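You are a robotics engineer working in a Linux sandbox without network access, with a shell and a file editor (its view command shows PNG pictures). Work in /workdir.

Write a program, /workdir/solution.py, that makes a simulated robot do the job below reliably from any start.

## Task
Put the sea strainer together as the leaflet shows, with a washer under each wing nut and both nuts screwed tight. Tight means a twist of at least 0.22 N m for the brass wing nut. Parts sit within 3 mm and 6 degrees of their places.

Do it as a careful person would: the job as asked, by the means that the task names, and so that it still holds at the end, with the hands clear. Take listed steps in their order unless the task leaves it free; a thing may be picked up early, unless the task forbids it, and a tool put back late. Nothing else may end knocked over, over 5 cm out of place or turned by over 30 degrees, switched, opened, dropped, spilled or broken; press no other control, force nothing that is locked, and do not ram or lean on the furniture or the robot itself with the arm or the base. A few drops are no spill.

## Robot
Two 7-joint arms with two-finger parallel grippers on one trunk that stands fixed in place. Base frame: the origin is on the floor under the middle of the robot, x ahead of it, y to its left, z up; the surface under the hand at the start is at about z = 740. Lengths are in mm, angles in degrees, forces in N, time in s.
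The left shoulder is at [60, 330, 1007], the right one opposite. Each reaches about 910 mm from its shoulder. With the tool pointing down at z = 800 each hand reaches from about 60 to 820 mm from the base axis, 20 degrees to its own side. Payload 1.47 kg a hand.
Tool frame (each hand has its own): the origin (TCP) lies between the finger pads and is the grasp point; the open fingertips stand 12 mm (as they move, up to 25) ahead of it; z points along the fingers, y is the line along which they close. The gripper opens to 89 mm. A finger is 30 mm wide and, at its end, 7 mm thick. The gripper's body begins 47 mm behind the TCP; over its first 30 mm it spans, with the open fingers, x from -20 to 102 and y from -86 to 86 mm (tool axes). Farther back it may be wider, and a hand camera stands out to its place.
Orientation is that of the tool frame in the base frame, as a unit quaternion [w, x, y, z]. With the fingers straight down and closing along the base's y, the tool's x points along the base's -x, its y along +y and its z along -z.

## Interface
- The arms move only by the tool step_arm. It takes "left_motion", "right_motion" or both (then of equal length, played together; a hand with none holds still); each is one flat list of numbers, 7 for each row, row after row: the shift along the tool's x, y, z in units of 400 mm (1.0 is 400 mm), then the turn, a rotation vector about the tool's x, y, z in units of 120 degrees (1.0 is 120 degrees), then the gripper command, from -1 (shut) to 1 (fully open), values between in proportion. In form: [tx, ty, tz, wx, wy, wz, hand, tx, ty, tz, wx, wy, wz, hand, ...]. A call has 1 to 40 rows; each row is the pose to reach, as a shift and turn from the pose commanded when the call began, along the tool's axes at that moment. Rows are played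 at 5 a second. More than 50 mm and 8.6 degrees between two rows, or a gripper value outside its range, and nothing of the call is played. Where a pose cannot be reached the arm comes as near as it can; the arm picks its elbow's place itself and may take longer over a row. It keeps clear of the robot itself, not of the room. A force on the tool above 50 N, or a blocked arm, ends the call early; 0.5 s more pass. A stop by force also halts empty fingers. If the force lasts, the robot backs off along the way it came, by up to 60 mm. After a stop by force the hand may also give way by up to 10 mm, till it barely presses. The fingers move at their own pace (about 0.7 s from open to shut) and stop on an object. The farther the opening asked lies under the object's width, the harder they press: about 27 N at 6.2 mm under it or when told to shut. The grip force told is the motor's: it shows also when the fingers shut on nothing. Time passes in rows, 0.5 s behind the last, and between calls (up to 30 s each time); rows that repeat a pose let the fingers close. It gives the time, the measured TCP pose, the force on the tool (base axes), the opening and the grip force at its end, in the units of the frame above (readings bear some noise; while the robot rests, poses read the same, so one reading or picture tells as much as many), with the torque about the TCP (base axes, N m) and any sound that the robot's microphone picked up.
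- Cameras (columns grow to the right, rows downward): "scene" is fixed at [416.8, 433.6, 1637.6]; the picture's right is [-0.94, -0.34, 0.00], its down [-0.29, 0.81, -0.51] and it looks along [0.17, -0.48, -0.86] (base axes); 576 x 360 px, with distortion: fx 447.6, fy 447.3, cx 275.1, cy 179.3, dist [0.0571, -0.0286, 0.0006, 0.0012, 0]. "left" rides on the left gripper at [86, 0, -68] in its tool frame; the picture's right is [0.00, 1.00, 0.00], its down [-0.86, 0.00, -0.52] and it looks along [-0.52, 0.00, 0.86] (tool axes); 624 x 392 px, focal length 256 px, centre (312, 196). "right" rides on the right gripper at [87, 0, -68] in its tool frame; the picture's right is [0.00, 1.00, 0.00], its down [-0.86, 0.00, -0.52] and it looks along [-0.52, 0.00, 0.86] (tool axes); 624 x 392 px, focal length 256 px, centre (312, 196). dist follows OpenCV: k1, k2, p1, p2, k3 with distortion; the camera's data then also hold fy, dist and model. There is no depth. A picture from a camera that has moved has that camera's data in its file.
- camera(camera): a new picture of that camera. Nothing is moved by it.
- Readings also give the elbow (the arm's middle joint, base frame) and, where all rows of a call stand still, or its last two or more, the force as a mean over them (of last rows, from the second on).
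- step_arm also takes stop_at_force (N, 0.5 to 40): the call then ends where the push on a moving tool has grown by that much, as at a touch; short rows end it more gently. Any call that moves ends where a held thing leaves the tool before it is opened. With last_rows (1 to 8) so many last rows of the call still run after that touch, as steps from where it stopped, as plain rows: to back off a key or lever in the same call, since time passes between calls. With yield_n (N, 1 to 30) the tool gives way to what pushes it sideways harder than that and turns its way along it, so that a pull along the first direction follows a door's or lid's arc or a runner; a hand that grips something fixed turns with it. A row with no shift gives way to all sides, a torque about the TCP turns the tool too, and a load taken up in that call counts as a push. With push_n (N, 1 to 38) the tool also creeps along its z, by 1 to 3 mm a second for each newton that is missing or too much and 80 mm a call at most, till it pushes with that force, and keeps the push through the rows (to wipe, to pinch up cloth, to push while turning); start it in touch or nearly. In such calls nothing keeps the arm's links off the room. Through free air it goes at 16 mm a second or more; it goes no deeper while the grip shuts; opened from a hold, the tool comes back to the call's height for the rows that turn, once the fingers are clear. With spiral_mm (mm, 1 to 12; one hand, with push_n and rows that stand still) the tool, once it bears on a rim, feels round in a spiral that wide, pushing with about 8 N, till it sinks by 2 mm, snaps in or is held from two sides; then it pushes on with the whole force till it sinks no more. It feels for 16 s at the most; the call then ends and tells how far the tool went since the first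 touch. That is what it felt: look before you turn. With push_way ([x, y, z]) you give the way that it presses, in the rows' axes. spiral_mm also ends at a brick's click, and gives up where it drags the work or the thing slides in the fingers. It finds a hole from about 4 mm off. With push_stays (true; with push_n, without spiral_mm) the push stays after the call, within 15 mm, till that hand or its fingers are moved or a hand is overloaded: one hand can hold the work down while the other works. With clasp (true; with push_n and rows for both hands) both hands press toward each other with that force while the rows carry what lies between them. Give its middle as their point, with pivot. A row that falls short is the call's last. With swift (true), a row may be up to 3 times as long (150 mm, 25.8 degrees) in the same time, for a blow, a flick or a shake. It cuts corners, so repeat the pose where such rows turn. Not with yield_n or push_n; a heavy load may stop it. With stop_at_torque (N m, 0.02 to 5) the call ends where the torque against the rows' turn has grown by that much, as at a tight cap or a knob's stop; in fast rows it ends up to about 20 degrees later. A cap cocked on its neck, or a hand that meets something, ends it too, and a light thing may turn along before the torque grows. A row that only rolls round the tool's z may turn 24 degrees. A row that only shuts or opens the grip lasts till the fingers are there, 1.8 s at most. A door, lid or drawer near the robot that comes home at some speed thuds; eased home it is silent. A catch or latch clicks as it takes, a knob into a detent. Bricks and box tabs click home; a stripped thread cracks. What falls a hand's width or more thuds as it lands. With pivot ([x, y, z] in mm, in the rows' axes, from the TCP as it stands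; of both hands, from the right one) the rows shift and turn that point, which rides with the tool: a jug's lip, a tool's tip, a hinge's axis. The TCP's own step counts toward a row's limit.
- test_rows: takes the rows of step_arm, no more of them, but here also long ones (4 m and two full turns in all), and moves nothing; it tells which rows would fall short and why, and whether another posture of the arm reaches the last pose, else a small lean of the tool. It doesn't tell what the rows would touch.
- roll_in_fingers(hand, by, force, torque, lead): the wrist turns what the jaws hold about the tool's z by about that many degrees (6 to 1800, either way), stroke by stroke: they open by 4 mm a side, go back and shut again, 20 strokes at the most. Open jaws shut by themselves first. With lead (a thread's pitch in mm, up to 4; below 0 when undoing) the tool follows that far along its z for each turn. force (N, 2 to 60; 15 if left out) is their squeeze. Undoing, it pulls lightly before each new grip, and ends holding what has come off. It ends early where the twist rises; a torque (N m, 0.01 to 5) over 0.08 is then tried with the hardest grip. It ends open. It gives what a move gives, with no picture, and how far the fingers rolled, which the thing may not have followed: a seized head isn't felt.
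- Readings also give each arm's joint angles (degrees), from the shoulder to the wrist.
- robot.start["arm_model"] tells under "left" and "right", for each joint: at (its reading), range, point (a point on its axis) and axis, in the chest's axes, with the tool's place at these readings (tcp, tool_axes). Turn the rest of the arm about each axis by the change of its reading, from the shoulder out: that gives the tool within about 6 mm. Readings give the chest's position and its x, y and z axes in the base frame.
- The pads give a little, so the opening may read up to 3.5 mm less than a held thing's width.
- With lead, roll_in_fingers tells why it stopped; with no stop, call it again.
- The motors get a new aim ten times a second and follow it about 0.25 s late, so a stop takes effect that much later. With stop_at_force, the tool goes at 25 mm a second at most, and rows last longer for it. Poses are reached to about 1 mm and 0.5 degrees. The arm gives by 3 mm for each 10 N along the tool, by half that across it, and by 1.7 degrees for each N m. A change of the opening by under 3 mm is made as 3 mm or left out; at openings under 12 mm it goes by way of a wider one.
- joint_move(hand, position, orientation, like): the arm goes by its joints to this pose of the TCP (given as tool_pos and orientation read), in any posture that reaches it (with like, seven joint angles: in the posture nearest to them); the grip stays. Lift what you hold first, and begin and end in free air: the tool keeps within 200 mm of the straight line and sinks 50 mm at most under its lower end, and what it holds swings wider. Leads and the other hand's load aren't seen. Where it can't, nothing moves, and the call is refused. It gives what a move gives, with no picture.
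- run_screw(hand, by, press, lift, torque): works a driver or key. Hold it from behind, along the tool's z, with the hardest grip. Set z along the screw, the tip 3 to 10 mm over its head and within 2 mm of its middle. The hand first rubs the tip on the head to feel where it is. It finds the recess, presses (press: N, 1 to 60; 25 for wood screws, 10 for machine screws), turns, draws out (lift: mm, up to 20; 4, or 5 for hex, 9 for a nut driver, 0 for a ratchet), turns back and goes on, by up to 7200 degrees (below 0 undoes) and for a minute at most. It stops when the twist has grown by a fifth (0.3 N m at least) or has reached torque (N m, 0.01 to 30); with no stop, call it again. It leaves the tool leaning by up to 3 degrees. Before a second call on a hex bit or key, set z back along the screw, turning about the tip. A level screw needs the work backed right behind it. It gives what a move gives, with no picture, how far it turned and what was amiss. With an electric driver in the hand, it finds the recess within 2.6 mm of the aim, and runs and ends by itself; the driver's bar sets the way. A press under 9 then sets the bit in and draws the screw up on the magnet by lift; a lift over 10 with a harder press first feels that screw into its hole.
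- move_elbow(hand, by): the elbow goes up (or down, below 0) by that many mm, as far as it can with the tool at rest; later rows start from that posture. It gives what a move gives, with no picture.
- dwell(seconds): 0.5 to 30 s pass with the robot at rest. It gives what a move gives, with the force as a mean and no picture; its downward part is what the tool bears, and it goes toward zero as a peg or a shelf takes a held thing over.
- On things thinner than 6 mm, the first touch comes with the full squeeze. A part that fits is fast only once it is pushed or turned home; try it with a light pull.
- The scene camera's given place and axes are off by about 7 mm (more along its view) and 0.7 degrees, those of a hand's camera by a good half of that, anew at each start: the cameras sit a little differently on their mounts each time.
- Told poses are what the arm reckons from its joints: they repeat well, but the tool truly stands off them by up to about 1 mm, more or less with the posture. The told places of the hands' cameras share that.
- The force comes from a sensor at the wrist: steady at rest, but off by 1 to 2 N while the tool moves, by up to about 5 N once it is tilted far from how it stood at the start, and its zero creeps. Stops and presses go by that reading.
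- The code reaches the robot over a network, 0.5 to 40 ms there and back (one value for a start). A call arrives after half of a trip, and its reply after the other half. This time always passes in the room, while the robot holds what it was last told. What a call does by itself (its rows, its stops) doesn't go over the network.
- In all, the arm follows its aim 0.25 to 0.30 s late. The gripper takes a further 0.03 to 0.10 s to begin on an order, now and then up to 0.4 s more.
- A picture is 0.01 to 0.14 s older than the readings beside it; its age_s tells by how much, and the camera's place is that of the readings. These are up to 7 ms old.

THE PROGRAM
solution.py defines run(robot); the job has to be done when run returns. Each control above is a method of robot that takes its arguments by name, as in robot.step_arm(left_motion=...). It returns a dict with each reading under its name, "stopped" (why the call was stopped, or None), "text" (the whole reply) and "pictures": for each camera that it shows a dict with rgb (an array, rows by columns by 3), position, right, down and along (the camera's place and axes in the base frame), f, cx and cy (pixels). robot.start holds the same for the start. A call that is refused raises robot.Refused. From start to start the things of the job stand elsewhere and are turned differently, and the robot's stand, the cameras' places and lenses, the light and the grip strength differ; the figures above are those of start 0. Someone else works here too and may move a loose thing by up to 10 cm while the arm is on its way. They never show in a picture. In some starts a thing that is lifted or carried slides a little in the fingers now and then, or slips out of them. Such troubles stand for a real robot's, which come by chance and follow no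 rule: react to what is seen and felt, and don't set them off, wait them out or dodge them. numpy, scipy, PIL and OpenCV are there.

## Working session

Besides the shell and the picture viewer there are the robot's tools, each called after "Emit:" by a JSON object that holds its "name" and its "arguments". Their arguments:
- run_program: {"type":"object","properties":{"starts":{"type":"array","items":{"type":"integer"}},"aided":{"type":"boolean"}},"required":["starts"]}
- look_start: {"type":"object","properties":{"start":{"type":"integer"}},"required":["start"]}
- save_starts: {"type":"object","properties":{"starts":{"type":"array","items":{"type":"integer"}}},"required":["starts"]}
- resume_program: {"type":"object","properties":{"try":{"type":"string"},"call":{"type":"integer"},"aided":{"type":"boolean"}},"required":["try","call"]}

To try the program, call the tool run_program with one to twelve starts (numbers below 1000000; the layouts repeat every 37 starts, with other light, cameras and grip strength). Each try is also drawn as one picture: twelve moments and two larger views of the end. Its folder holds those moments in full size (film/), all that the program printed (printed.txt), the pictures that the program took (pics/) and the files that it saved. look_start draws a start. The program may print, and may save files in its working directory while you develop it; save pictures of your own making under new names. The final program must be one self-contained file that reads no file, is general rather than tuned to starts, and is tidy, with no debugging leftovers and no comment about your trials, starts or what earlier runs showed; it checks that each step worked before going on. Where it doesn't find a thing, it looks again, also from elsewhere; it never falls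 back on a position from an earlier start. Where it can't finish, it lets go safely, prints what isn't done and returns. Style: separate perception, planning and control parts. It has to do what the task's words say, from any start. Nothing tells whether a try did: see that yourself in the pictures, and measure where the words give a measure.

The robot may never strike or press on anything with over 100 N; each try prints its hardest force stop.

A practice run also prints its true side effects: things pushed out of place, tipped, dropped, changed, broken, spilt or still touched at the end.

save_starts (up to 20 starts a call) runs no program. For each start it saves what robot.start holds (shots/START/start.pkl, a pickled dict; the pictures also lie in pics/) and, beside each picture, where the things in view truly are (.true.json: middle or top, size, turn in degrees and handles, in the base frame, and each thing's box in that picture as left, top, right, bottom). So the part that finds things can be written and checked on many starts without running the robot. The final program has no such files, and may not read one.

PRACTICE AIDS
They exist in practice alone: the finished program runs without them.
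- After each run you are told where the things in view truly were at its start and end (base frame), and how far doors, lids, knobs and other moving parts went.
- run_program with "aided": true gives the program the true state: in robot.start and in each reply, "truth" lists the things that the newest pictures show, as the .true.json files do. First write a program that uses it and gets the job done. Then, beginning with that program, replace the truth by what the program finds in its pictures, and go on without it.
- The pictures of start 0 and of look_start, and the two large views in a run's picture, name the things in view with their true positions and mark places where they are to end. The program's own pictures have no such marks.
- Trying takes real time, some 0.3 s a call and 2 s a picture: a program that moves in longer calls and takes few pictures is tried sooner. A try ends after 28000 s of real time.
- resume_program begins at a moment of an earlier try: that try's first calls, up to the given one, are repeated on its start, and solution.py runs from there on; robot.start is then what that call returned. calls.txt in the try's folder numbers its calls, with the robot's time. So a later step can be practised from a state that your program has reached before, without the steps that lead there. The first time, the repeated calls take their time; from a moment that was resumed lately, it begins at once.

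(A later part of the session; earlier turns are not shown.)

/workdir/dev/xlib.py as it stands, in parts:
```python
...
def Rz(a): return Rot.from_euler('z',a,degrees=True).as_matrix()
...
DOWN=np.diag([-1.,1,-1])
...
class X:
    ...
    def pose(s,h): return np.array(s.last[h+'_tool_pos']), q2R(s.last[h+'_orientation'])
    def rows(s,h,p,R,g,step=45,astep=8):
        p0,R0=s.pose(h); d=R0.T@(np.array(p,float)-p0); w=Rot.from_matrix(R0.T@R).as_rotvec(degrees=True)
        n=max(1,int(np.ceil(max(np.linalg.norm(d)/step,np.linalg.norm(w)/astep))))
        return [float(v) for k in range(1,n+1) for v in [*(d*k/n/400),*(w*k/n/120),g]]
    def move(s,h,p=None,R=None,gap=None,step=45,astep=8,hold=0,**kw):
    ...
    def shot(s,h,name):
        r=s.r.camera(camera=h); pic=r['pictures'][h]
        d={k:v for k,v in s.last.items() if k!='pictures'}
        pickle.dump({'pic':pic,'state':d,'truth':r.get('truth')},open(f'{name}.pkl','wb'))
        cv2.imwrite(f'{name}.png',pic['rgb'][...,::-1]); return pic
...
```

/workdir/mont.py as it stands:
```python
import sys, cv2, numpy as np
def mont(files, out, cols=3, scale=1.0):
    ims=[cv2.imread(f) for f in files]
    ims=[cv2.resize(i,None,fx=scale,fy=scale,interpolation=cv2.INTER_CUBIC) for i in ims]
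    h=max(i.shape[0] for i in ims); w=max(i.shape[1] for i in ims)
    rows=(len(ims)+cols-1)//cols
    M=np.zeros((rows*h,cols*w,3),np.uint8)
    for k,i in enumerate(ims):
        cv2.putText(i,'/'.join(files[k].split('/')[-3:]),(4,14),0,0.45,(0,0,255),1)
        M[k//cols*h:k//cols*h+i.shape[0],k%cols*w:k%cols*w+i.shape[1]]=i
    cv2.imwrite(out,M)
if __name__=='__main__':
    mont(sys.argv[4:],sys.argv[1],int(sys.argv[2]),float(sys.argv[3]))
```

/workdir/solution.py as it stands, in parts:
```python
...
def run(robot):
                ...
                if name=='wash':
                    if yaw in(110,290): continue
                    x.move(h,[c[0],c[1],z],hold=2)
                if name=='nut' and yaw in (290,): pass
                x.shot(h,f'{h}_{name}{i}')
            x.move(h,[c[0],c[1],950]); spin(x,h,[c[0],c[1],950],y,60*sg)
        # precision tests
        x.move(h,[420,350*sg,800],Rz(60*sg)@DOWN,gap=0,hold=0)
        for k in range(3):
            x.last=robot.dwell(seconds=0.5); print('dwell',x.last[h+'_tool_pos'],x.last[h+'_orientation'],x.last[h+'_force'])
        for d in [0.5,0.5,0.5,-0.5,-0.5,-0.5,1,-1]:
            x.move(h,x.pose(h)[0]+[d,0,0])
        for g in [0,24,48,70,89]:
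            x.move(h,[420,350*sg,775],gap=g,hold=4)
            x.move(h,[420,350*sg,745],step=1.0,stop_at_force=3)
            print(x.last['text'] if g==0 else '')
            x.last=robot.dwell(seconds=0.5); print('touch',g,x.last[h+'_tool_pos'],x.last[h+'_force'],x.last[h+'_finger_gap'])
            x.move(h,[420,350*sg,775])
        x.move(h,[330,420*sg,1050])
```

View /workdir/v/m.png

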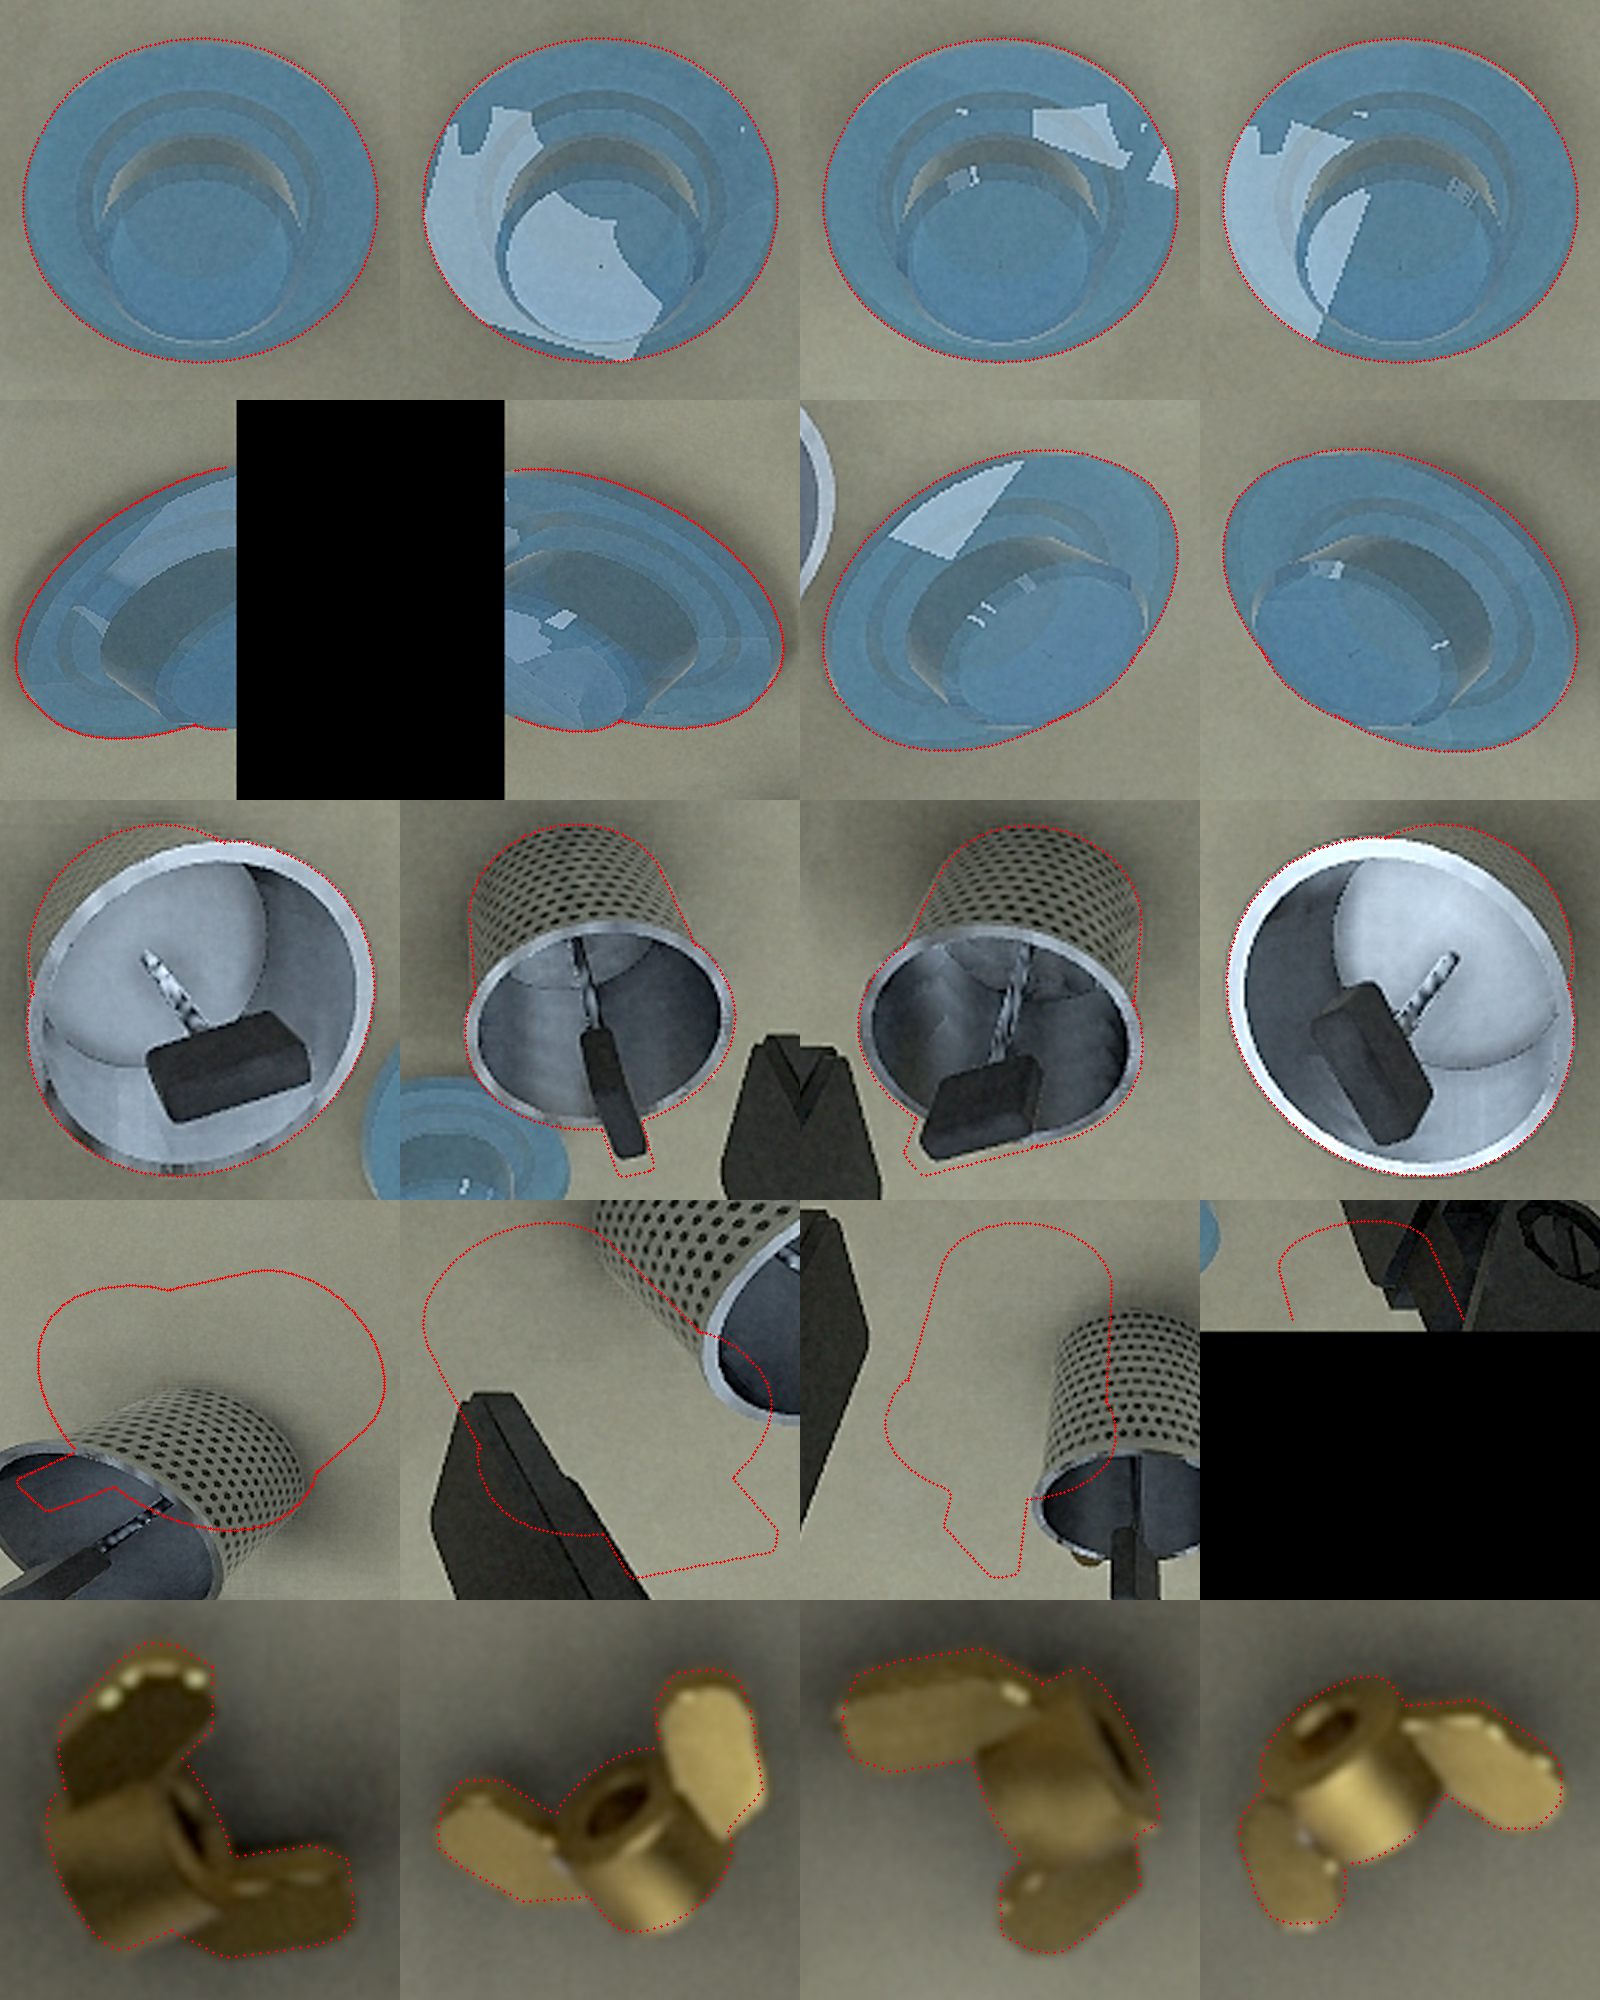

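```bash
cd /workdir; cat >> dev/xlib.py <<'E'
def tip(g): return -29.7+55*np.sqrt(1-((g/2-9)/55)**2)
class Y(X):
    def yaw(s,h):
        R=s.pose(h)[1]; a=np.degrees(np.arctan2(R[0,1]*-1,R[1,1])); lo=-35 if h=='left' else -325
        return (a-lo)%360+lo
    def go(s,h,p,yaw=None,gap=None,**kw):
        y0=s.yaw(h); yaw=y0 if yaw is None else yaw
        n=max(1,int(np.ceil(abs(yaw-y0)/120)));p0=s.pose(h)[0]
        for k in range(1,n+1): s.move(h,p0+(np.array(p)-p0)*k/n,Rz(y0+(yaw-y0)*k/n)@DOWN,gap=gap,**kw)
        return s.last
    def fine(s,h,p,R,n=3):
        for i in range(n):
            p0,R0=s.pose(h);e=np.linalg.norm(p-p0);a=np.degrees(Rot.from_matrix(R0.T@R).magnitude())
            if e<.3 and a<.15: break
            d=R0.T@(np.array(p)-p0);w=Rot.from_matrix(R0.T@R).as_rotvec(degrees=True)/120;u=R0.T@[0,0,2.5]
            s.last=s.r.step_arm(**{h+'_motion':[float(v) for v in [*(d+u)/400,*w,s.g[h],*d/400,*w,s.g[h],*d/400,*w,s.g[h]]]})
        p0,R0=s.pose(h);print('  fine',i,np.round(p0-p,2),round(np.degrees(Rot.from_matrix(R0.T@R).magnitude()),2))
    def at(s,h,p,yaw,gap=None):
        s.go(h,p,yaw,gap);s.fine(h,np.array(p,float),Rz(yaw)@DOWN)
    def grip(s,h,gap):
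        s.g[h]=max(-1,min(1,gap/44.5-1));s.last=s.r.step_arm(**{h+'_motion':[0,0,0,0,0,0,s.g[h]]*2})
        print('  grip',gap,s.last[h+'_finger_gap'],s.last[h+'_grip_force'],s.last[h+'_force'],s.last[h+'_torque'],s.last['stopped'],s.snd())
    def snd(s): return [l for l in s.last['text'].split('\n') if not l.startswith(('left','right','chest','clock'))]
    def rel(s,h,d,step=45,**kw):
        p0,R0=s.pose(h);rows=s.rows(h,p0+d,R0,s.g[h],step);s.last=s.r.step_arm(**{h+'_motion':rows},**kw)
        print('  rel',d,s.last[h+'_tool_pos'],s.last[h+'_force'],s.last[h+'_torque'],s.last[h+'_finger_gap'],s.snd())
    def truth(s,name,h=None):
        for c in ([h] if h else [])+['scene']:
            T=[t for t in s.r.camera(camera=c)['truth'] if name in t['name']]
            if T: print('  truth',[(t['name'],t['centre'],t['yaw'],t['tilt'],t['foot_top_z']) for t in T]);return T
        print('  truth none',name)
def pickyaw(h,a,per=180,pref=100):
    pref=pref if h=='left' else -pref
    return a+per*round((pref-a)/per)
E
cat > dev/e3.py <<'E'
def run(robot):
    x=Y(robot);B=np.array([570.2,10.1,0]);h='left'
    x.move('right',[330,-420,1050],Rz(-60)@DOWN)
    x.go(h,[410,8,900],90,gap=30)
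    t=x.truth('basket',h)[0];c=np.array(t['centre']);yaw=pickyaw(h,t['yaw'])
    x.at(h,[c[0],c[1],870],yaw);t=x.truth('basket',h)[0];c=np.array(t['centre']);yaw=pickyaw(h,t['yaw'])
    x.at(h,[c[0],c[1],870],yaw);x.at(h,[c[0],c[1],833],yaw);x.grip(h,0);x.rel(h,[0,0,20]);x.shot(h,'basket_held');x.rel(h,[0,0,90]);x.truth('basket',h)
    x.at(h,B+[0,0,930],90);x.shot(h,'basket_over');x.rel(h,[0,0,-100],step=4,stop_at_force=5);x.shot(h,'basket_in');x.grip(h,22);x.rel(h,[0,0,80]);x.shot(h,'basket_done');x.truth('basket',h)
    c=np.array([511,219,0.]);g=np.array([-42,0,0.])
    x.at(h,c+g+[0,0,800],90,gap=28);x.truth('seal',h);x.at(h,c+g+[0,0,740+25+1.0],90);x.grip(h,0);x.shot(h,'seal_grip');x.rel(h,[0,0,30]);x.shot(h,'seal_held');x.truth('seal',h)
    x.rel(h,[0,0,100]);x.at(h,B+g+[0,0,895],90);x.at(h,B+g+[0,0,860],90);x.shot(h,'seal_over');x.truth('seal',h);x.rel(h,[0,0,-20],step=1.5,stop_at_force=4);x.shot(h,'seal_in');x.truth('seal',h);x.grip(h,20);x.rel(h,[0,0,60]);x.shot(h,'seal_done');x.truth('seal',h)
    c=np.array([359,149,0.]);x.at(h,c+[0,0,900],30,gap=75);x.at(h,c+[0,0,830],30);c=np.array(x.truth('clear lid',h)[0]['centre'])*[1,1,0]
    x.at(h,c+[0,0,740+16+23],30);x.grip(h,0);x.rel(h,[0,0,30]);x.shot(h,'lid_held');x.truth('clear lid',h);x.rel(h,[0,0,110]);x.at(h,B+[0,0,915],30);x.shot(h,'lid_over')
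    x.rel(h,[0,0,-70],step=3,stop_at_force=5);x.shot(h,'lid_in');x.grip(h,62);x.rel(h,[0,0,60]);x.shot(h,'lid_done');x.truth('',h)
    x.go(h,[350,380,1000],60)
    h='right';c=np.array([657.7,-224.3,0]);x.at(h,c+[0,0,900],-97.4,gap=89);x.at(h,c+[0,0,810],-97.4);x.truth('yoke',h)
    x.at(h,c+[0,0,746+18.8],-97.4);x.grip(h,0);x.rel(h,[0,0,30]);x.shot(h,'yoke_held');x.truth('yoke',h);x.rel(h,[0,0,110]);x.at(h,B+[0,0,895],-90);x.shot(h,'yoke_over');x.truth('yoke',h)
    x.rel(h,[0,0,-50],step=1.5,stop_at_force=5);x.shot(h,'yoke_in');x.truth('yoke',h)
E
cat dev/xlib.py dev/e3.py > solution.py
```

```text
(no output)
```

Emit:
{"name": "run_program", "arguments": {"starts": [3], "aided": true}}

```text
start 3: the program crashed; ended at 23 s after 23 calls; force stops 0; side effects: none; picture: runs/006_start3/film.png
truly, at the start (base frame, mm): strainer basket middle [410.0, 8.0, 783.0], turned 131.0 degrees; lid seal middle [511.0, 219.0, 742.0], turned -53.0 degrees; clear lid middle [359.0, 149.0, 758.0], turned 171.0 degrees; lid yoke middle [657.0, -225.0, 752.0], turned -97.0 degrees; steel washer middle [585.0, -142.0, 749.0], turned -90.0 degrees; steel washer middle [585.0, -198.0, 749.0], turned -90.0 degrees; brass wing nut middle [669.0, -50.0, 749.0], turned 154.0 degrees; brass wing nut middle [429.0, -101.0, 749.0], turned -169.0 degrees
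truly, at the end (base frame, mm): strainer basket middle [381.0, -18.0, 783.0], turned 131.0 degrees; lid seal middle [511.0, 219.0, 742.0], turned -53.0 degrees; clear lid middle [359.0, 149.0, 758.0], turned 171.0 degrees; lid yoke middle [657.0, -225.0, 752.0], turned -97.0 degrees; steel washer middle [585.0, -142.0, 749.0], turned -90.0 degrees; steel washer middle [585.0, -198.0, 749.0], turned -90.0 degrees; brass wing nut middle [669.0, -50.0, 749.0], turned 154.0 degrees; brass wing nut middle [429.0, -101.0, 749.0], turned -169.0 degrees
 t 6.0 []
  truth [('strainer basket', [410.0, 8.0, 783.0], 131.0, 0, [740.0, 826.0])]
left -> [410.   8. 870.] at [410.3   8.7 869.7] err 0.8 0.35 F [0.2, -0.2, 0.1] gap 29.6 0.2 J [49.2, 8.2, -6.7, 124.1, 1.1, 47.7, -6.9] stop None t 7.8 []
  fine 2 [0.2 0.1 0.3] 0.35
  truth [('strainer basket', [410.0, 8.0, 783.0], 131.0, 0, [740.0, 826.0])]
left -> [410.   8. 870.] at [410.2   8.2 870.3] err 0.4 0.24 F [0.0, -0.1, 0.0] gap 29.6 0.0 J [49.0, 8.2, -6.5, 124.0, 1.1, 47.8, -7.4] stop None t 11.9 []
  fine 2 [0.  0.  0.5] 0.22
left -> [410.   8. 833.] at [410.3   8.2 832.9] err 0.4 0.22 F [-0.2, -0.1, -0.1] gap 29.6 0.0 J [48.5, 12.1, -6.0, 125.9, 1.7, 42.0, -7.9] stop None t 16.1 []
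  fine 2 [ 0.1 -0.4 -0.4] 0.26
  grip 0 8.1 27.5 [-0.1, -0.7, 0.0] [0.11, -0.01, 0.01] None []
  rel [0, 0, 20] [409.8, 7.8, 853.1] [-0.1, -0.1, -1.0] [0.0, -0.02, 0.01] 8.1 []
  rel [0, 0, 90] [410.1, 7.4, 943.9] [0.1, 0.0, 0.1] [-0.01, 0.01, 0.0] 5.7 ['heard: thud']
  truth [('strainer basket', [396.0, -5.0, 794.0], 131.0, 6, [748.0, 840.0])]
left -> [570.2  10.1 930. ] at [417.3   7.7 942.3] err 153.4 39.18 F [-0.3, -0.4, 0.6] gap 0.0 22.8 J [47.3, 3.6, -5.4, 116.9, 0.6, 59.5, -9.2] stop stopped in row 1 (left hand): the held thing left the tool; the commanded pose is now the measured one t 23.4 []
Traceback (most recent call last):
  File "solution.py", line 87, in run
    x.at(h,B+[0,0,930],90);x.shot(h,'basket_over');x.rel(h,[0,0,-100],step=4,stop_at_force=5);x.shot(h,'basket_in');x.grip(h,22);x.rel(h,[0,0,80]);x.shot(h,'basket_done');x.truth('basket',h)
    ~~~~^^^^^^^^^^^^^^^^^^
  File "solution.py", line 64, in at
    s.go(h,p,yaw,gap);s.fine(h,np.array(p,float),Rz(yaw)@DOWN)
                      ~~~~~~^^^^^^^^^^^^^^^^^^^^^^^^^^^^^^^^^^
  File "solution.py", line 61, in fine
    s.last=s.r.step_arm(**{h+'_motion':[float(v) for v in [*(d+u)/400,*w,s.g[h],*d/400,*w,s.g[h],*d/400,*w,s.g[h]]]})
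           ~~~~~~~~~~~~^^^^^^^^^^^^^^^^^^^^^^^^^^^^^^^^^^^^^^^^^^^^^^^^^^^^^^^^^^^^^^^^^^^^^^^^^^^^^^^^^^^^^^^^^^^^^^
Refused: row 1 steps farther than a row can; nothing moved
```

```bash
cd /workdir; R=$(ls -d runs/*|tail -1); grep -E "^  " $R/printed.txt | cut -c1-330; python3 mont.py v/m.png 4 0.75 $(ls -tr $R/{basket_{held,over,in,done},seal_{grip,held,over,in,done},lid_{held,over,in,done},yoke_{held,over,in}}.png -U)
```

```text
  truth [('strainer basket', [410.0, 8.0, 783.0], 131.0, 0, [740.0, 826.0])]
  fine 2 [0.2 0.1 0.3] 0.35
  truth [('strainer basket', [410.0, 8.0, 783.0], 131.0, 0, [740.0, 826.0])]
  fine 2 [0.  0.  0.5] 0.22
  fine 2 [ 0.1 -0.4 -0.4] 0.26
  grip 0 8.1 27.5 [-0.1, -0.7, 0.0] [0.11, -0.01, 0.01] None []
  rel [0, 0, 20] [409.8, 7.8, 853.1] [-0.1, -0.1, -1.0] [0.0, -0.02, 0.01] 8.1 []
  rel [0, 0, 90] [410.1, 7.4, 943.9] [0.1, 0.0, 0.1] [-0.01, 0.01, 0.0] 5.7 ['heard: thud']
  truth [('strainer basket', [396.0, -5.0, 794.0], 131.0, 6, [748.0, 840.0])]
  File "<frozen runpy>", line 203, in _run_module_as_main
  File "<frozen runpy>", line 88, in _run_code
  File "solution.py", line 87, in run
    x.at(h,B+[0,0,930],90);x.shot(h,'basket_over');x.rel(h,[0,0,-100],step=4,stop_at_force=5);x.shot(h,'basket_in');x.grip(h,22);x.rel(h,[0,0,80]);x.shot(h,'basket_done');x.truth('basket',h)
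    ~~~~^^^^^^^^^^^^^^^^^^
  File "solution.py", line 64, in at
    s.go(h,p,yaw,gap);s.fine(h,np.array(p,float),Rz(yaw)@DOWN)
                      ~~~~~~^^^^^^^^^^^^^^^^^^^^^^^^^^^^^^^^^^
  File "solution.py", line 61, in fine
    s.last=s.r.step_arm(**{h+'_motion':[float(v) for v in [*(d+u)/400,*w,s.g[h],*d/400,*w,s.g[h],*d/400,*w,s.g[h]]]})
           ~~~~~~~~~~~~^^^^^^^^^^^^^^^^^^^^^^^^^^^^^^^^^^^^^^^^^^^^^^^^^^^^^^^^^^^^^^^^^^^^^^^^^^^^^^^^^^^^^^^^^^^^^^
           ~~~~~~~~~~~~^^
    raise Refused(got["refused"])ls: cannot access 'runs/006_start3/basket_over.png': No such file or directory
ls: cannot access 'runs/006_start3/basket_in.png': No such file or directory
ls: cannot access 'runs/006_start3/basket_done.png': No such file or directory
ls: cannot access 'runs/006_start3/seal_grip.png': No such file or directory
ls: cannot access 'runs/006_start3/seal_held.png': No such file or directory
ls: cannot access 'runs/006_start3/seal_over.png': No such file or directory
ls: cannot access 'runs/006_start3/seal_in.png': No such file or directory
ls: cannot access 'runs/006_start3/seal_done.png': No such file or directory
ls: cannot access 'runs/006_start3/lid_held.png': No such file or directory
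ls: cannot access 'runs/006_start3/lid_over.png': No such file or directory
ls: cannot access 'runs/006_start3/lid_in.png': No such file or directory
ls: cannot access 'runs/006_start3/lid_done.png': No such file or directory
ls: cannot access 'runs/006_start3/yoke_held.png': No such file or directory
ls: cannot access 'runs/006_start3/yoke_over.png': No such file or directory
ls: cannot access 'runs/006_start3/yoke_in.png': No such file or directory
```

View /workdir/v/m.png

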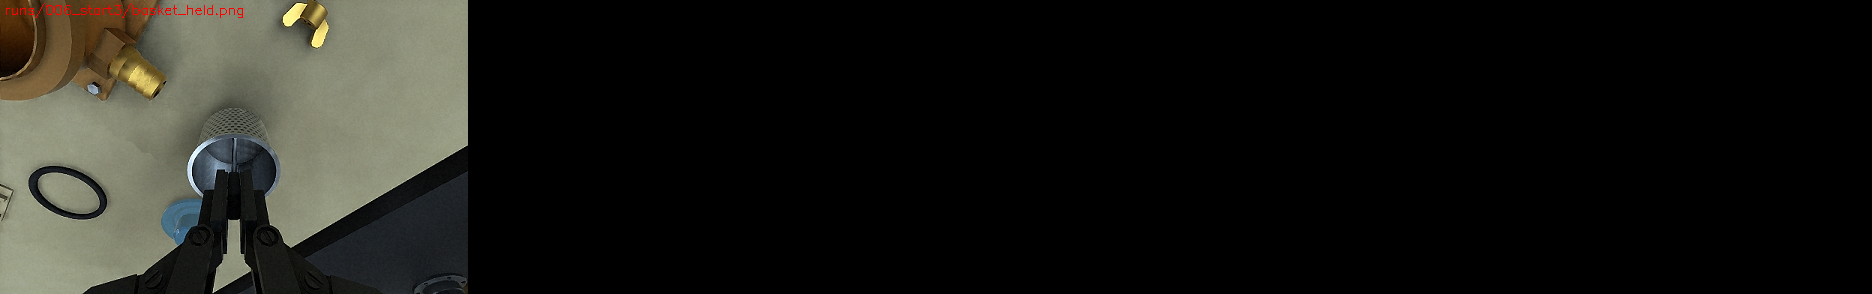

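```bash
cd /workdir; python3 - <<'E'
s=open('dev/e3.py').read()
s=s.replace("""    x.go(h,[410,8,900],90,gap=30)
    t=x.truth('basket',h)[0];c=np.array(t['centre']);yaw=pickyaw(h,t['yaw'])
    x.at(h,[c[0],c[1],870],yaw);t=x.truth('basket',h)[0];c=np.array(t['centre']);yaw=pickyaw(h,t['yaw'])
    x.at(h,[c[0],c[1],870],yaw);x.at(h,[c[0],c[1],833],yaw);x.grip(h,0);x.rel(h,[0,0,20]);x.shot(h,'basket_held');x.rel(h,[0,0,90]);x.truth('basket',h)
""","""    for k in range(3):
        x.go(h,[410,8,900],90,gap=30)
        t=x.truth('basket',h)[0];c=np.array(t['centre']);yaw=pickyaw(h,t['yaw'])
        x.at(h,[c[0],c[1],870],yaw);t=x.truth('basket',h)[0];c=np.array(t['centre']);yaw=pickyaw(h,t['yaw'])
        x.at(h,[c[0],c[1],870],yaw);x.at(h,[c[0],c[1],833],yaw);x.grip(h,0);x.rel(h,[0,0,20]);x.shot(h,'basket_held');x.rel(h,[0,0,90],step=15);x.truth('basket',h)
        x.last=robot.dwell(seconds=1)
        if x.last[h+'_finger_gap']>7: break
""")
open('dev/e3.py','w').write(s)
E
cat dev/xlib.py dev/e3.py > solution.py
```

```text
(no output)
```

Emit:
{"name": "run_program", "arguments": {"starts": [3], "aided": true}}

```text
start 3: the program ran to its end; ended at 153 s after 143 calls; force stops 0; side effects: strainer yoke is still touched; picture: runs/007_start3/film.png
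truly, at the start (base frame, mm): strainer basket middle [410.0, 8.0, 783.0], turned 131.0 degrees; lid seal middle [511.0, 219.0, 742.0], turned -53.0 degrees; clear lid middle [359.0, 149.0, 758.0], turned 171.0 degrees; lid yoke middle [657.0, -225.0, 752.0], turned -97.0 degrees; steel washer middle [585.0, -142.0, 749.0], turned -90.0 degrees; steel washer middle [585.0, -198.0, 749.0], turned -90.0 degrees; brass wing nut middle [669.0, -50.0, 749.0], turned 154.0 degrees; brass wing nut middle [429.0, -101.0, 749.0], turned -169.0 degrees
truly, at the end (base frame, mm): lid seal middle [569.0, 10.0, 822.0], turned -52.0 degrees; clear lid middle [570.0, 10.0, 835.0], turned 166.0 degrees; lid yoke middle [570.0, 9.0, 838.0], turned -90.0 degrees; steel washer middle [585.0, -142.0, 749.0], turned -90.0 degrees; steel washer middle [585.0, -198.0, 749.0], turned -90.0 degrees; brass wing nut middle [669.0, -50.0, 749.0], turned 154.0 degrees; brass wing nut middle [429.0, -101.0, 749.0], turned -169.0 degrees; strainer leaflet middle [876.0, -6.0, 873.0], turned -94.0 degrees
  grip 62 61.6 0.1 [-0.1, -0.4, -0.3] [0.05, -0.02, 0.0] None []
  rel [0, 0, 60] [570.3, 10.8, 918.3] [-0.6, -0.2, -0.1] [0.03, -0.08, 0.0] 61.6 []
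  truth [('strainer basket', [571.0, 10.0, 797.0], 90.0, 0, [754.0, 840.0]), ('lid seal', [569.0, 10.0, 822.0], -52.0, 0, [820.0, 825.0]), ('clear lid', [569.0, 10.0, 835.0], 166.0, 0, [817.0, 853.0]), ('lid yoke', [657.0, -225.0, 752.0], -97.0, 0, [748.0, 756.0]), ('steel washer', [585.0, -142.0, 749.0], -90.0, 0, [748.0, 750.0]), ('steel washer', [585.0, -198.0, 749.0], -90.0, 0, [748.0, 750.0]), ('brass wing nut', [669.0, -50.0, 749.0], 154.0, 90, [740.0, 758.0]), ('brass wing nut', [429.0, -101.0, 749.0], -169.0, 90, [740.0, 758.0]), ('strainer leaflet', [876.0, -6.0, 873.0], -94.0, 0, [740.0, 1005.0])]
left -> [ 350.  380. 1000.] at [ 350.2  379.4 1001.3] err 1.4 0.43 F [0.0, -0.6, -0.1] gap 61.6 0.1 J [12.0, -38.5, -16.9, 143.3, -11.3, 74.2, -118.1] stop None t 121.3 []
right -> [ 657.7 -224.3  900. ] at [ 658.2 -225.4  900.2] err 1.2 0.34 F [0.4, -0.1, 0.4] gap 88.9 0.1 J [46.0, 39.9, -49.3, 86.0, 31.1, 68.7, -90.9] stop None t 123.8 []
  fine 2 [-0.2  0.9  0.3] 0.41
right -> [ 657.7 -224.3  810. ] at [ 657.8 -225.3  810.3] err 1.0 0.40 F [0.1, -0.2, 0.5] gap 88.9 0.1 J [45.0, 46.9, -45.9, 90.6, 37.5, 59.0, -94.1] stop None t 128.4 []
  fine 2 [0.1 0.4 0.4] 0.34
  truth [('lid yoke', [657.0, -225.0, 752.0], -97.0, 0, [748.0, 756.0])]
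right -> [ 657.7 -224.3  764.8] at [ 658.  -225.1  764.7] err 0.9 0.31 F [0.3, 0.1, 0.3] gap 88.9 0.1 J [42.7, 50.5, -42.1, 91.0, 39.3, 54.4, -95.5] stop None t 132.8 []
  fine 2 [-0.2  0.6 -0.1] 0.18
  grip 0 69.9 28.1 [-0.1, -0.1, -0.1] [0.02, -0.04, 0.0] None []
  rel [0, 0, 30] [657.7, -223.6, 794.8] [0.1, -0.2, -2.6] [0.03, 0.01, 0.0] 69.9 []
  truth [('lid yoke', [658.0, -225.0, 783.0], -98.0, 0, [778.0, 787.0])]
  rel [0, 0, 110] [657.8, -223.0, 905.1] [0.1, 0.0, -2.4] [0.0, 0.02, 0.0] 69.9 []
right -> [570.2  10.1 895. ] at [571.6  10.  894.4] err 1.5 0.67 F [0.2, -0.2, -3.3] gap 69.9 28.5 J [67.3, 40.9, -46.9, 84.1, 30.7, 68.6, -73.3] stop None t 142.0 []
  fine 2 [-0.2 -0.5 -0.2] 0.44
  truth [('lid yoke', [570.0, 8.0, 882.0], -90.0, 0, [878.0, 886.0])]
  rel [0, 0, -50] [569.5, 9.8, 850.1] [0.0, -0.1, -1.7] [0.01, 0.04, 0.0] 69.9 ["stopped in row 34 (right hand): the force on the tool changed by as much as was asked; the commanded pose now lies on the row's line, as far along as the tool got"]
  truth [('lid yoke', [570.0, 9.0, 838.0], -90.0, 0, [833.0, 842.0])]
```

```bash
cd /workdir; R=$(ls -d runs/*|tail -1); grep -E "^  " $R/printed.txt | cut -c1-330; python3 mont.py v/m.png 4 0.75 $(ls -U $R/{basket_{held,over,in,done},seal_{grip,held,over,in,done},lid_{held,over,in,done},yoke_{held,over,in}}.png 2>/dev/null)
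```

```text
  truth [('strainer basket', [410.0, 8.0, 783.0], 131.0, 0, [740.0, 826.0])]
  fine 2 [-0.3  0.  -0.3] 0.37
  truth [('strainer basket', [410.0, 8.0, 783.0], 131.0, 0, [740.0, 826.0])]
  fine 2 [-0.5  0.6 -0.2] 0.24
  fine 2 [ 0.1  0.1 -0.1] 0.46
  grip 0 8.1 27.9 [-0.1, 0.0, 0.1] [0.01, -0.05, 0.02] None []
  rel [0, 0, 20] [409.8, 8.2, 852.9] [0.2, -0.4, 0.1] [0.05, 0.04, -0.01] 8.3 []
  rel [0, 0, 90] [410.2, 8.2, 856.6] [0.0, 0.0, 0.2] [0.0, 0.0, 0.0] 0.0 ['stopped in row 1 (left hand): the held thing left the tool; the commanded pose is now the measured one']
  truth [('strainer basket', [411.0, 5.0, 783.0], 130.0, 0, [740.0, 826.0])]
  truth [('strainer basket', [411.0, 5.0, 783.0], 130.0, 0, [740.0, 826.0])]
  fine 2 [0.3 0.4 0.6] 0.28
  truth [('strainer basket', [411.0, 5.0, 783.0], 130.0, 0, [740.0, 826.0])]
  fine 2 [-0.6  0.6  0. ] 0.24
  fine 2 [ 0.3  0.  -0.1] 0.52
  grip 0 8.1 27.8 [-0.5, -0.1, -0.1] [0.0, -0.04, 0.0] None []
  rel [0, 0, 20] [411.1, 4.5, 852.7] [0.4, -0.3, -1.0] [0.04, 0.07, 0.0] 8.1 []
  rel [0, 0, 90] [410.8, 4.4, 943.4] [0.1, -0.3, -0.9] [0.04, 0.01, 0.0] 8.1 []
  truth [('strainer basket', [411.0, 5.0, 894.0], 130.0, 0, [851.0, 937.0])]
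  fine 2 [-0.1  0.1 -0.4] 0.36
  rel [0, 0, -100] [570.9, 9.4, 846.9] [-0.1, -0.3, 0.4] [0.01, -0.02, -0.01] 8.1 ["stopped in row 24 (left hand): the force on the tool changed by as much as was asked; the commanded pose now lies on the row's line, as far along as the tool got"]
  grip 22 22.1 0.1 [-0.1, -0.2, 0.1] [0.02, -0.02, 0.01] None []
  rel [0, 0, 80] [569.7, 10.5, 926.3] [0.3, -0.1, 0.2] [0.01, 0.05, 0.0] 22.1 []
  truth [('strainer basket', [571.0, 10.0, 797.0], 90.0, 0, [754.0, 840.0])]
  fine 2 [0.1 0.3 0.1] 0.36
  truth [('lid seal', [511.0, 219.0, 742.0], -53.0, 0, [740.0, 745.0])]
  fine 2 [ 0.3  0.6 -0.4] 0.28
  grip 0 10.4 27.9 [-0.1, 0.0, 0.0] [-0.01, -0.02, 0.0] None []
  rel [0, 0, 30] [468.7, 220.0, 796.1] [0.1, 0.0, 0.0] [0.01, 0.03, 0.0] 10.4 []
  truth [('lid seal', [509.0, 220.0, 773.0], -53.0, 0, [771.0, 776.0])]
  rel [0, 0, 100] [469.0, 220.1, 895.9] [0.2, -0.2, -0.3] [0.03, 0.03, 0.0] 10.4 []
  fine 2 [0.  0.1 0.3] 0.2
  fine 2 [0.  0.1 0.1] 0.23
  truth [('lid seal', [568.0, 10.0, 837.0], -52.0, 0, [834.0, 840.0])]
  rel [0, 0, -20] [528.6, 9.9, 849.3] [-0.1, -0.3, 0.3] [0.06, -0.03, 0.01] 10.4 ["stopped in row 11 (left hand): the force on the tool changed by as much as was asked; the commanded pose now lies on the row's line, as far along as the tool got"]
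  truth [('lid seal', [569.0, 10.0, 826.0], -52.0, 0, [823.0, 829.0])]
  grip 20 19.5 0.1 [-0.1, -0.2, 0.0] [0.04, -0.02, 0.01] None []
  rel [0, 0, 60] [527.3, 10.2, 909.1] [0.1, -0.2, 0.0] [0.04, 0.01, 0.01] 19.5 []
  truth [('lid seal', [569.0, 10.0, 822.0], -52.0, 0, [820.0, 825.0])]
  fine 2 [-0.4 -0.3 -0.5] 0.17
  fine 2 [-0.1  0.1  0.2] 0.37
  truth [('clear lid', [359.0, 149.0, 758.0], 171.0, 0, [740.0, 776.0])]
  fine 2 [0.3 0.  0. ] 0.59
  grip 0 49.1 28.2 [-0.1, -0.4, 0.3] [0.08, -0.03, 0.0] None []
  rel [0, 0, 30] [358.8, 150.1, 809.0] [-0.1, 0.6, -0.6] [-0.08, -0.02, 0.01] 49.1 []
  truth [('clear lid', [358.0, 150.0, 788.0], 171.0, 0, [770.0, 807.0])]
  rel [0, 0, 110] [358.6, 149.3, 918.8] [-0.2, 0.0, -0.6] [0.0, -0.03, 0.0] 48.4 []
  fine 2 [-0.2  0.9  0. ] 0.26
  rel [0, 0, -70] [570.3, 10.8, 858.6] [-0.3, -0.4, 0.0] [0.11, -0.02, 0.01] 48.4 ["stopped in row 22 (left hand): the force on the tool changed by as much as was asked; the commanded pose now lies on the row's line, as far along as the tool got"]
  grip 62 61.6 0.1 [-0.1, -0.4, -0.3] [0.05, -0.02, 0.0] None []
  rel [0, 0, 60] [570.3, 10.8, 918.3] [-0.6, -0.2, -0.1] [0.03, -0.08, 0.0] 61.6 []
  truth [('strainer basket', [571.0, 10.0, 797.0], 90.0, 0, [754.0, 840.0]), ('lid seal', [569.0, 10.0, 822.0], -52.0, 0, [820.0, 825.0]), ('clear lid', [569.0, 10.0, 835.0], 166.0, 0, [817.0, 853.0]), ('lid yoke', [657.0, -225.0, 752.0], -97.0, 0, [748.0, 756.0]), ('steel washer', [585.0, -142.0, 749.0], -90.0, 0, [748.0, 750.0
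  fine 2 [-0.2  0.9  0.3] 0.41
  fine 2 [0.1 0.4 0.4] 0.34
  truth [('lid yoke', [657.0, -225.0, 752.0], -97.0, 0, [748.0, 756.0])]
  fine 2 [-0.2  0.6 -0.1] 0.18
  grip 0 69.9 28.1 [-0.1, -0.1, -0.1] [0.02, -0.04, 0.0] None []
  rel [0, 0, 30] [657.7, -223.6, 794.8] [0.1, -0.2, -2.6] [0.03, 0.01, 0.0] 69.9 []
  truth [('lid yoke', [658.0, -225.0, 783.0], -98.0, 0, [778.0, 787.0])]
  rel [0, 0, 110] [657.8, -223.0, 905.1] [0.1, 0.0, -2.4] [0.0, 0.02, 0.0] 69.9 []
  fine 2 [-0.2 -0.5 -0.2] 0.44
  truth [('lid yoke', [570.0, 8.0, 882.0], -90.0, 0, [878.0, 886.0])]
  rel [0, 0, -50] [569.5, 9.8, 850.1] [0.0, -0.1, -1.7] [0.01, 0.04, 0.0] 69.9 ["stopped in row 34 (right hand): the force on the tool changed by as much as was asked; the commanded pose now lies on the row's line, as far along as the tool got"]
  truth [('lid yoke', [570.0, 9.0, 838.0], -90.0, 0, [833.0, 842.0])]
```

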